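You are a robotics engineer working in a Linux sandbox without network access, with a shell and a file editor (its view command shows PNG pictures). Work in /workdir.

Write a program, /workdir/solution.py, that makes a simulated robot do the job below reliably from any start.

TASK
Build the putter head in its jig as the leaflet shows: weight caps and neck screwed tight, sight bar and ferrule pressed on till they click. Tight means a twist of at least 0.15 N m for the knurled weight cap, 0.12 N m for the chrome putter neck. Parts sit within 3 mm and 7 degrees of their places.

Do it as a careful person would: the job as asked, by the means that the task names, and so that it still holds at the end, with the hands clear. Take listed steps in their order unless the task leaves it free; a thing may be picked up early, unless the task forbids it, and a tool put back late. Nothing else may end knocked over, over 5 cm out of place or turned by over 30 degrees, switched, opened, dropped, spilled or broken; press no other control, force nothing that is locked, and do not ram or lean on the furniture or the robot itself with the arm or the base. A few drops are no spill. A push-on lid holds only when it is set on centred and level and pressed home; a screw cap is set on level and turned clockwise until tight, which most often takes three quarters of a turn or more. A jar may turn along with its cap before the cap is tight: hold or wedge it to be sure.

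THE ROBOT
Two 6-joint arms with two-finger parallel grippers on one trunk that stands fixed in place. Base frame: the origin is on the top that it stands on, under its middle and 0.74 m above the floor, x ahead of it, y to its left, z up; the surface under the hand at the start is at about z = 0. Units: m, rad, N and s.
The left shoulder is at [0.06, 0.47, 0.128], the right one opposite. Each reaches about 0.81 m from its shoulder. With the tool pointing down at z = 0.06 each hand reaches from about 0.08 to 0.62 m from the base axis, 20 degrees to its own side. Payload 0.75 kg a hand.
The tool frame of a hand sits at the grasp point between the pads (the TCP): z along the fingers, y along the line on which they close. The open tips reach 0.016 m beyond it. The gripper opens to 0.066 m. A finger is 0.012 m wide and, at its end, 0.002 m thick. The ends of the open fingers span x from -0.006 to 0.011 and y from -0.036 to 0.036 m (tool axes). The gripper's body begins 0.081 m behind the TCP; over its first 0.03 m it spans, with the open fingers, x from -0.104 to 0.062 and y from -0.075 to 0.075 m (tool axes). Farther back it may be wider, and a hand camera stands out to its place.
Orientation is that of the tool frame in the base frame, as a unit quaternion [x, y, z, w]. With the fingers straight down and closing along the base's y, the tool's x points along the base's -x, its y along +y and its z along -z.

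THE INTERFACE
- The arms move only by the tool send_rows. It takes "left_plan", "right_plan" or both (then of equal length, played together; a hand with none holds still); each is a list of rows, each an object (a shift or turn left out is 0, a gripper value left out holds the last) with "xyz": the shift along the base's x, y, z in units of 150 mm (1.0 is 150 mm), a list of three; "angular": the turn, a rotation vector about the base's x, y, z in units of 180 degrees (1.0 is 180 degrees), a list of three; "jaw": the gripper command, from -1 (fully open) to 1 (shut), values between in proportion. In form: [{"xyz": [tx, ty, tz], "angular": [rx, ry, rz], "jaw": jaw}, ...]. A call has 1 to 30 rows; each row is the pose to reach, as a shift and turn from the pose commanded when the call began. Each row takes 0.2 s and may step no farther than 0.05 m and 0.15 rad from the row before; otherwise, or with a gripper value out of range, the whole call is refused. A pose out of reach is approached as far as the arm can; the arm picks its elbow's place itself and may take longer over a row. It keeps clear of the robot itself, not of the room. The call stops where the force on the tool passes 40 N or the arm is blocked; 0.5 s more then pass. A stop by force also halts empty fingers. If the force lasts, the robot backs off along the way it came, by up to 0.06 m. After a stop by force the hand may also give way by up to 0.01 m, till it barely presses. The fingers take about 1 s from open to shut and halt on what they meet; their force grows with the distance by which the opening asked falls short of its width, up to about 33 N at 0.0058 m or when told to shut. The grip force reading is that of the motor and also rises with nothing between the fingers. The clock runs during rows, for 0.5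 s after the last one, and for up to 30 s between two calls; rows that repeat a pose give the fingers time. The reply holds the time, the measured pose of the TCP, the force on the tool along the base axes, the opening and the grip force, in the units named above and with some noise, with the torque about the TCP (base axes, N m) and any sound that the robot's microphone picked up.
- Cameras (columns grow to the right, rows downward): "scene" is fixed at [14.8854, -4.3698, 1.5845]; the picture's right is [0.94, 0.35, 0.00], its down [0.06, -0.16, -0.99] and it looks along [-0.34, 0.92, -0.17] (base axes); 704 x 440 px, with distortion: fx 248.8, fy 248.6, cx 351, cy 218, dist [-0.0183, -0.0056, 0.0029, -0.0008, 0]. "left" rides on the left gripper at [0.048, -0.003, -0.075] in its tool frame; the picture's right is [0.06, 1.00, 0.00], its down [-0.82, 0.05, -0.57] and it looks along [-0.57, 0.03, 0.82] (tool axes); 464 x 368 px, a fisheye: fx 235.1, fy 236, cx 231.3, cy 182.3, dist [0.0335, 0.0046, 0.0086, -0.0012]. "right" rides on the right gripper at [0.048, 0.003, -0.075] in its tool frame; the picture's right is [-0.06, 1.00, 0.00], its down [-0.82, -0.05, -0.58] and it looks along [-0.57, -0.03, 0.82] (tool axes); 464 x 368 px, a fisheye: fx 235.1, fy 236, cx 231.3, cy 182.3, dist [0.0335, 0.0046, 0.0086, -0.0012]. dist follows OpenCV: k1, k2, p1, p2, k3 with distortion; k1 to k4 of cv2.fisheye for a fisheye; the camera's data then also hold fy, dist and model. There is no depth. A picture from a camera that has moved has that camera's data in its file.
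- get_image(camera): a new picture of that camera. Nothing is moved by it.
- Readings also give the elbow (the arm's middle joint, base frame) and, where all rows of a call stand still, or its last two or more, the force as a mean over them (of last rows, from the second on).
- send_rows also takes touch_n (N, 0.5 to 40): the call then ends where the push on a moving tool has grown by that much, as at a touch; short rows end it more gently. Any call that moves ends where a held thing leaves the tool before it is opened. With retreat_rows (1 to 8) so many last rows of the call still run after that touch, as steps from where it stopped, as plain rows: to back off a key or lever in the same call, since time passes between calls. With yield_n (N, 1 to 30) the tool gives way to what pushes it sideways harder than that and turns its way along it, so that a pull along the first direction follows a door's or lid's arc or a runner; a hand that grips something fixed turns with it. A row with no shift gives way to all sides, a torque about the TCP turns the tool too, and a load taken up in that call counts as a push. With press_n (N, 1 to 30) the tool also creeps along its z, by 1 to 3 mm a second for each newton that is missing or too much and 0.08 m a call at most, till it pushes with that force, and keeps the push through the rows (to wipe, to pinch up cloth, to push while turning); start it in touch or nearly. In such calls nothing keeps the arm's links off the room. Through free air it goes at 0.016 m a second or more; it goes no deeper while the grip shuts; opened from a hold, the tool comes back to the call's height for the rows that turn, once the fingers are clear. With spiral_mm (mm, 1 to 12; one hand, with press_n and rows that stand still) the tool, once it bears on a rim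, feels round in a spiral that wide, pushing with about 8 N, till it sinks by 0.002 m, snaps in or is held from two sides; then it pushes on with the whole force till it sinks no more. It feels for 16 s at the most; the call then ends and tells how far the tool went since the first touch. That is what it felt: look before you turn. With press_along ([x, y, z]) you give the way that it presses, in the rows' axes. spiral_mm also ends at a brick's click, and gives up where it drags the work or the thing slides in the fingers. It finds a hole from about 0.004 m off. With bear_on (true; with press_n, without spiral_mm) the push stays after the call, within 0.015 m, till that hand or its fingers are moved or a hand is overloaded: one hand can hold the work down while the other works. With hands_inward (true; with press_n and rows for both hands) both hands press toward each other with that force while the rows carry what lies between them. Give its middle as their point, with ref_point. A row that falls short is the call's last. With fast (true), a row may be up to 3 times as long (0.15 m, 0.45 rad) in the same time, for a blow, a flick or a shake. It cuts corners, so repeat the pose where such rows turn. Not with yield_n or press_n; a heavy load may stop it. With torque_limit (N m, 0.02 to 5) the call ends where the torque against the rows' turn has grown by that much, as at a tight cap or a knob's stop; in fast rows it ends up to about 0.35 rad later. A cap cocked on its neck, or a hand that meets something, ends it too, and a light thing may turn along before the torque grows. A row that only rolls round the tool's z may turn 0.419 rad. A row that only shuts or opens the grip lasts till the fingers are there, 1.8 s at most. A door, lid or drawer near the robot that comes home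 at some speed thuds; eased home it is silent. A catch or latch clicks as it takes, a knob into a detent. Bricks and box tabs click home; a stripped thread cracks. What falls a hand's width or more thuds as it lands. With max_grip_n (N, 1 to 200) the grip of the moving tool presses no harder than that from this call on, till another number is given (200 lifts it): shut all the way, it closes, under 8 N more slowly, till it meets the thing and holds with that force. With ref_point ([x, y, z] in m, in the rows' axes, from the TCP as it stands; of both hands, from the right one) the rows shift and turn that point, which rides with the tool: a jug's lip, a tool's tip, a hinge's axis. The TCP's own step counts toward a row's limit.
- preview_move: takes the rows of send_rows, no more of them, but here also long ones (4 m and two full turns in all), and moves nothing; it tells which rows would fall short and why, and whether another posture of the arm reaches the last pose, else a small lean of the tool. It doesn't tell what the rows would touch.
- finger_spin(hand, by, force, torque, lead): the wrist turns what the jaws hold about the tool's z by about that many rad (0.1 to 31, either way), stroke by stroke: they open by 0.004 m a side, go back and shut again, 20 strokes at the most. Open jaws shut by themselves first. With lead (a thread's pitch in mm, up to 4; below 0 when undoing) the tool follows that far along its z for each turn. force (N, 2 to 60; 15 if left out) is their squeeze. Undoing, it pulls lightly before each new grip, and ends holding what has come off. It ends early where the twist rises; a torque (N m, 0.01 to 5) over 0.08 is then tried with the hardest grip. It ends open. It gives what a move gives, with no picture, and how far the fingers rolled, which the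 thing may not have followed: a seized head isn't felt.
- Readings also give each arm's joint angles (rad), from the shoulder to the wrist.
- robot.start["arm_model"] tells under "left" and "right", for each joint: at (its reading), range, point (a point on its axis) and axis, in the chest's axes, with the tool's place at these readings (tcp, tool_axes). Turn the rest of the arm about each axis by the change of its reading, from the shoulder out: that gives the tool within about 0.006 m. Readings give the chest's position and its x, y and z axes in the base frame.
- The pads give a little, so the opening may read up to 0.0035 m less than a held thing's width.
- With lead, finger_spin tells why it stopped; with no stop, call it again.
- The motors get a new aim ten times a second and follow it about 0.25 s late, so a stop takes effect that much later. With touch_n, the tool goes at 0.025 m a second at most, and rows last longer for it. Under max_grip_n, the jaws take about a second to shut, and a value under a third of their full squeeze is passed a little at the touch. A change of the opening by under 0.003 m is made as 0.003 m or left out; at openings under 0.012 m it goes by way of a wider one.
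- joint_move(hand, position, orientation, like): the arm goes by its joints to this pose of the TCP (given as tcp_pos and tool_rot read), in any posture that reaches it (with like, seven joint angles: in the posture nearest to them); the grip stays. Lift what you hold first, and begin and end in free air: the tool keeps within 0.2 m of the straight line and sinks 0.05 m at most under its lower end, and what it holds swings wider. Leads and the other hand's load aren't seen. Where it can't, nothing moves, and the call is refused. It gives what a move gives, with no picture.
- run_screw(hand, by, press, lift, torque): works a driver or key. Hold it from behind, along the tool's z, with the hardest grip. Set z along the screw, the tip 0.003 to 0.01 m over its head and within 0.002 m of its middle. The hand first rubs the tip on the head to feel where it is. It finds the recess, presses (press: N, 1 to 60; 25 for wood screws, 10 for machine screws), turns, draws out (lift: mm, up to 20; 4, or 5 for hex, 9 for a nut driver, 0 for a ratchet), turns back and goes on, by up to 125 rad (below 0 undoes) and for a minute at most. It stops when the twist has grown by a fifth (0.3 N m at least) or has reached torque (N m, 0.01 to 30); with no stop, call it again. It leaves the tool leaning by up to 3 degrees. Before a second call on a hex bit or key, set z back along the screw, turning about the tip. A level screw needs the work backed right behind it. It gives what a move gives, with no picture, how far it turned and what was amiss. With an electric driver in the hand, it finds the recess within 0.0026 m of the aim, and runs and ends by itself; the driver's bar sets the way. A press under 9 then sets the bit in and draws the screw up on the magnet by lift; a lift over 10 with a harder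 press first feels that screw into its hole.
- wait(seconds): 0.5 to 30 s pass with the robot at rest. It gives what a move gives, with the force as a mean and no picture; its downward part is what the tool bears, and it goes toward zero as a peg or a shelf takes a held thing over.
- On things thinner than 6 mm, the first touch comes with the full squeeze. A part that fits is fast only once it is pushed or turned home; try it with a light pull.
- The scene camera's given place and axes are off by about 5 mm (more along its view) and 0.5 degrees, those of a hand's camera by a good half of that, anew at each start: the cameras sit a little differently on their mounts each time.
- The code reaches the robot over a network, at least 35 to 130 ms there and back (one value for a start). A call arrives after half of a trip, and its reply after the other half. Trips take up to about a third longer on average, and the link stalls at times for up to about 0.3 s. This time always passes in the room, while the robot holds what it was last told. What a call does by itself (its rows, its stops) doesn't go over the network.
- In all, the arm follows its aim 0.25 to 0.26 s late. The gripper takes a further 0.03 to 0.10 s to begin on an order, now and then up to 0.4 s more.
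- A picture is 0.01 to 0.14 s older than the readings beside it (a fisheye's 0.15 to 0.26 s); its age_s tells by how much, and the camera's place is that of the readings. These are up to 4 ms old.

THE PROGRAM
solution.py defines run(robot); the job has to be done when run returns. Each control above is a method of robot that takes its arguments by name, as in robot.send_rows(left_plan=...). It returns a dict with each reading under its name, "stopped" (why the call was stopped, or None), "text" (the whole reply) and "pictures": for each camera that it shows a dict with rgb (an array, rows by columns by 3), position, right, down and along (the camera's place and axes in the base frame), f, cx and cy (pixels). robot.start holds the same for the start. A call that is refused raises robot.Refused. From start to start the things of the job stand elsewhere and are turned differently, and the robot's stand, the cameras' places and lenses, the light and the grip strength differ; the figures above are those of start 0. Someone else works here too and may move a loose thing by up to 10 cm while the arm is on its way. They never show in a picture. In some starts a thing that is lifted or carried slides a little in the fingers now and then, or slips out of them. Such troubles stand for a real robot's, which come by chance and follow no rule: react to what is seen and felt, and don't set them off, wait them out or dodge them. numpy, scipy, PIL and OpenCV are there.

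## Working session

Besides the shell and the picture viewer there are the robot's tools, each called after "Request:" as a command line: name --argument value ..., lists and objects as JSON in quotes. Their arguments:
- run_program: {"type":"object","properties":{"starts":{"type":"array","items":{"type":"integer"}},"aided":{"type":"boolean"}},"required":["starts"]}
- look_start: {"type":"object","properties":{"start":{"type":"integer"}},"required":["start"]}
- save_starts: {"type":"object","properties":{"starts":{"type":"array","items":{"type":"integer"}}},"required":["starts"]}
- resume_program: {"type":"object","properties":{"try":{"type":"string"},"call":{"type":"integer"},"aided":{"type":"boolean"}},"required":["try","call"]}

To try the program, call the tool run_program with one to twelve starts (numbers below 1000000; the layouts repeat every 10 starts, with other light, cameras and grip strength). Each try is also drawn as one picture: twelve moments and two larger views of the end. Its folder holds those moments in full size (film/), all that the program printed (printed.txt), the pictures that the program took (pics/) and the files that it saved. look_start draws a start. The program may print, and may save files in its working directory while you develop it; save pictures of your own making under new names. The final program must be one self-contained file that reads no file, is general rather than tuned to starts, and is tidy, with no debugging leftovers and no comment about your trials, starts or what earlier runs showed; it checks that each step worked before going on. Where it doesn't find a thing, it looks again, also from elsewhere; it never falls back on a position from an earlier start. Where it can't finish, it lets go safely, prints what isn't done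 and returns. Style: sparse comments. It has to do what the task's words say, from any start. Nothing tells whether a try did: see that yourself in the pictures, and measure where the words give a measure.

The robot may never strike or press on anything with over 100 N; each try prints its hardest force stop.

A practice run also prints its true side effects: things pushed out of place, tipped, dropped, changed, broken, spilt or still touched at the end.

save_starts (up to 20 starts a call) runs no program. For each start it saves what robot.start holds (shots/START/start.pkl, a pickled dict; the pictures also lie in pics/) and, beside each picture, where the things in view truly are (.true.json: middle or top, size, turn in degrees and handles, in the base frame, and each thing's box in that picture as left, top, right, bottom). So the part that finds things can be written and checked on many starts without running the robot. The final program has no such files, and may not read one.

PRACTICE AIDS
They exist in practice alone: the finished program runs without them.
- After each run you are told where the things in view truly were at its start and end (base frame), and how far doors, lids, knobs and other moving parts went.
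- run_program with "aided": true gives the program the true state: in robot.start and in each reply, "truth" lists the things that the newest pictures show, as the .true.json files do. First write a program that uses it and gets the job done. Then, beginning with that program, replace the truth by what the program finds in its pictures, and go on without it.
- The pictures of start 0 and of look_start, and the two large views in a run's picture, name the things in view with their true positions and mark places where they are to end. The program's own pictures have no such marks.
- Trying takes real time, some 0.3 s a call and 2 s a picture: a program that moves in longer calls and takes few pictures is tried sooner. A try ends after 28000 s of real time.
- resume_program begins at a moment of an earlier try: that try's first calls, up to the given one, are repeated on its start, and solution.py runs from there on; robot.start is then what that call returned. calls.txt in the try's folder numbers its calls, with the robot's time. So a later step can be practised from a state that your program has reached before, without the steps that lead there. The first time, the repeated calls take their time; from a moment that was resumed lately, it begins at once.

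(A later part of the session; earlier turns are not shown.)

View /tmp/crown1002_0.png

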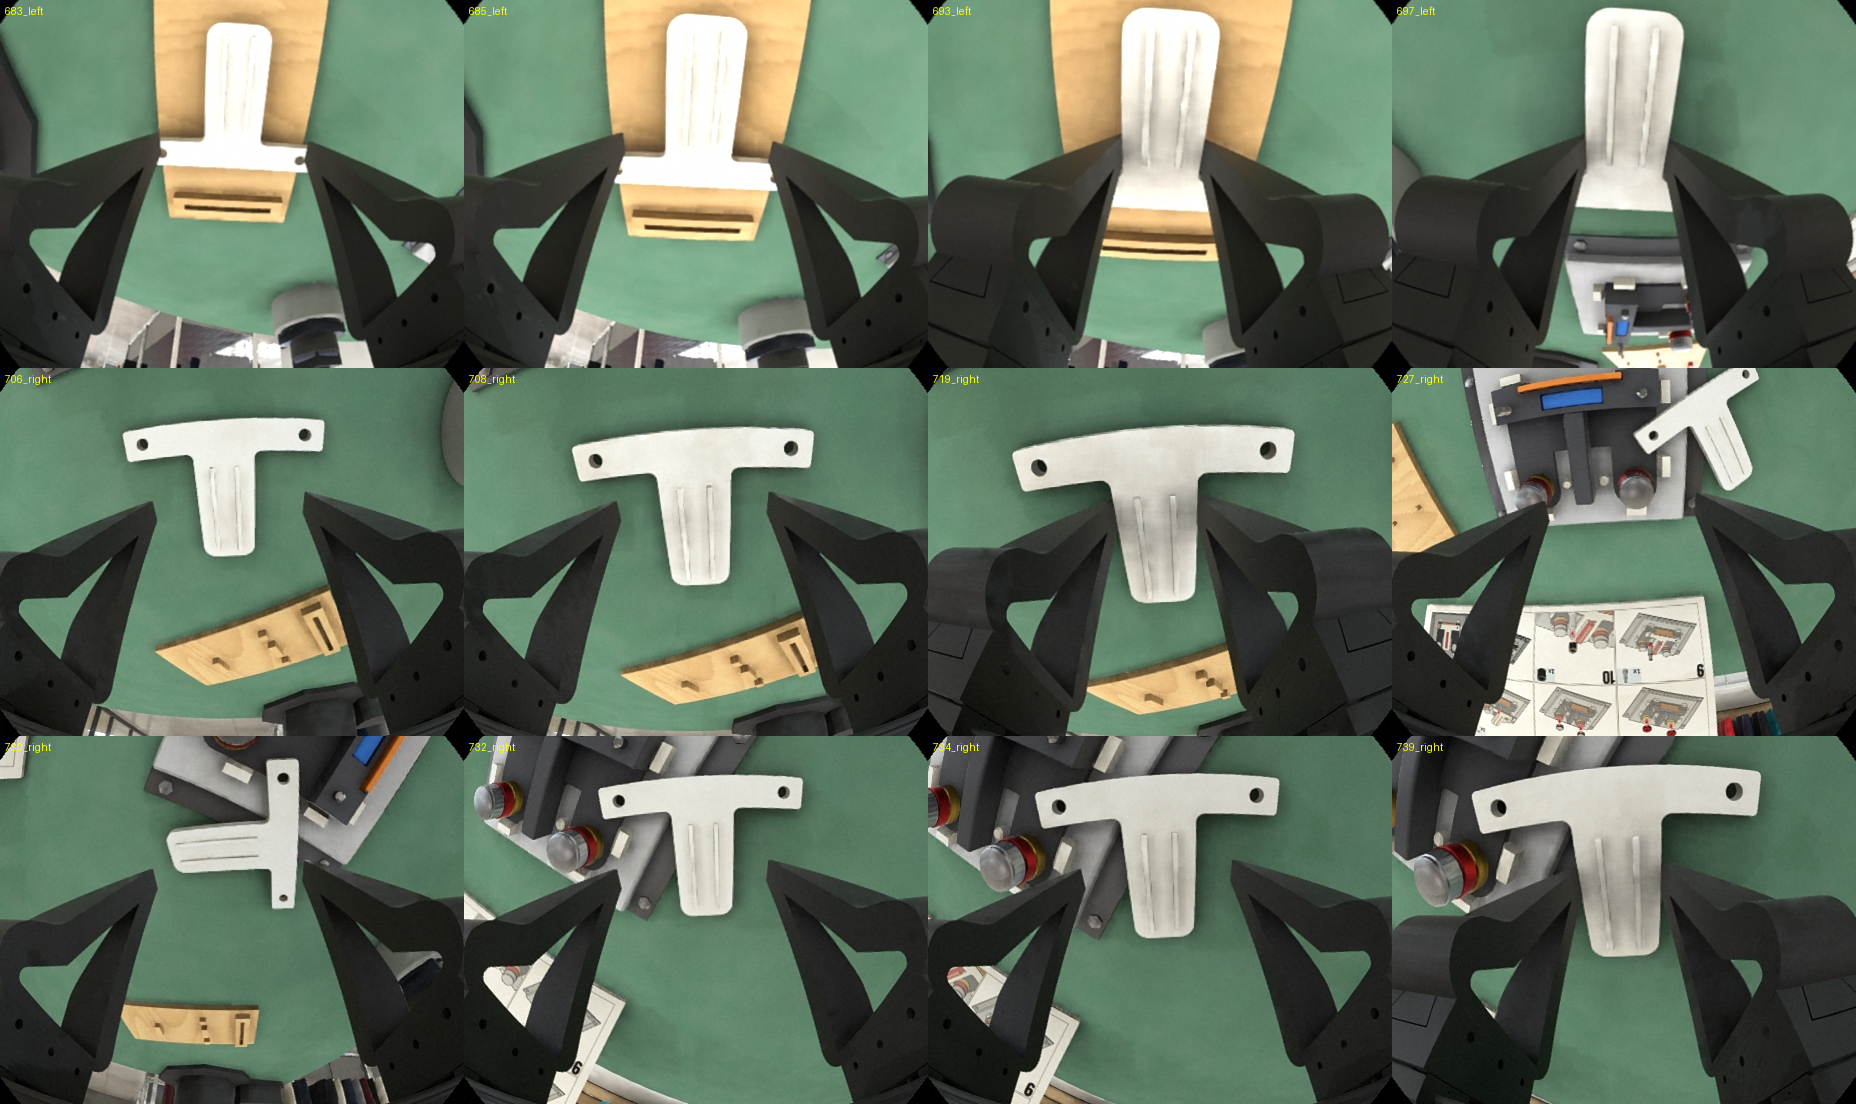

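View /tmp/crown1002_1.png

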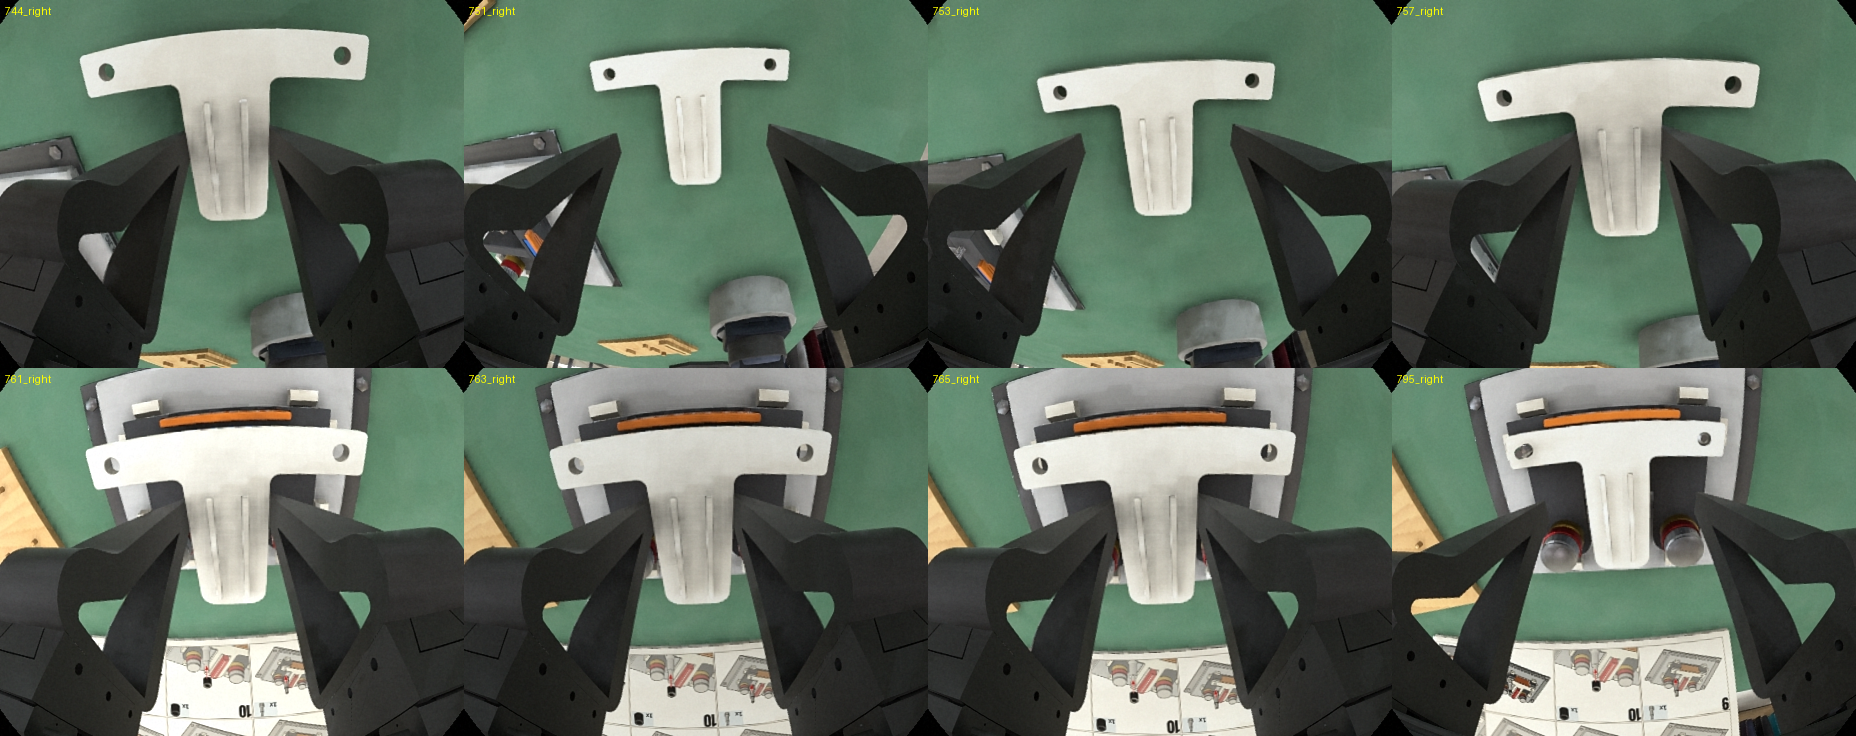

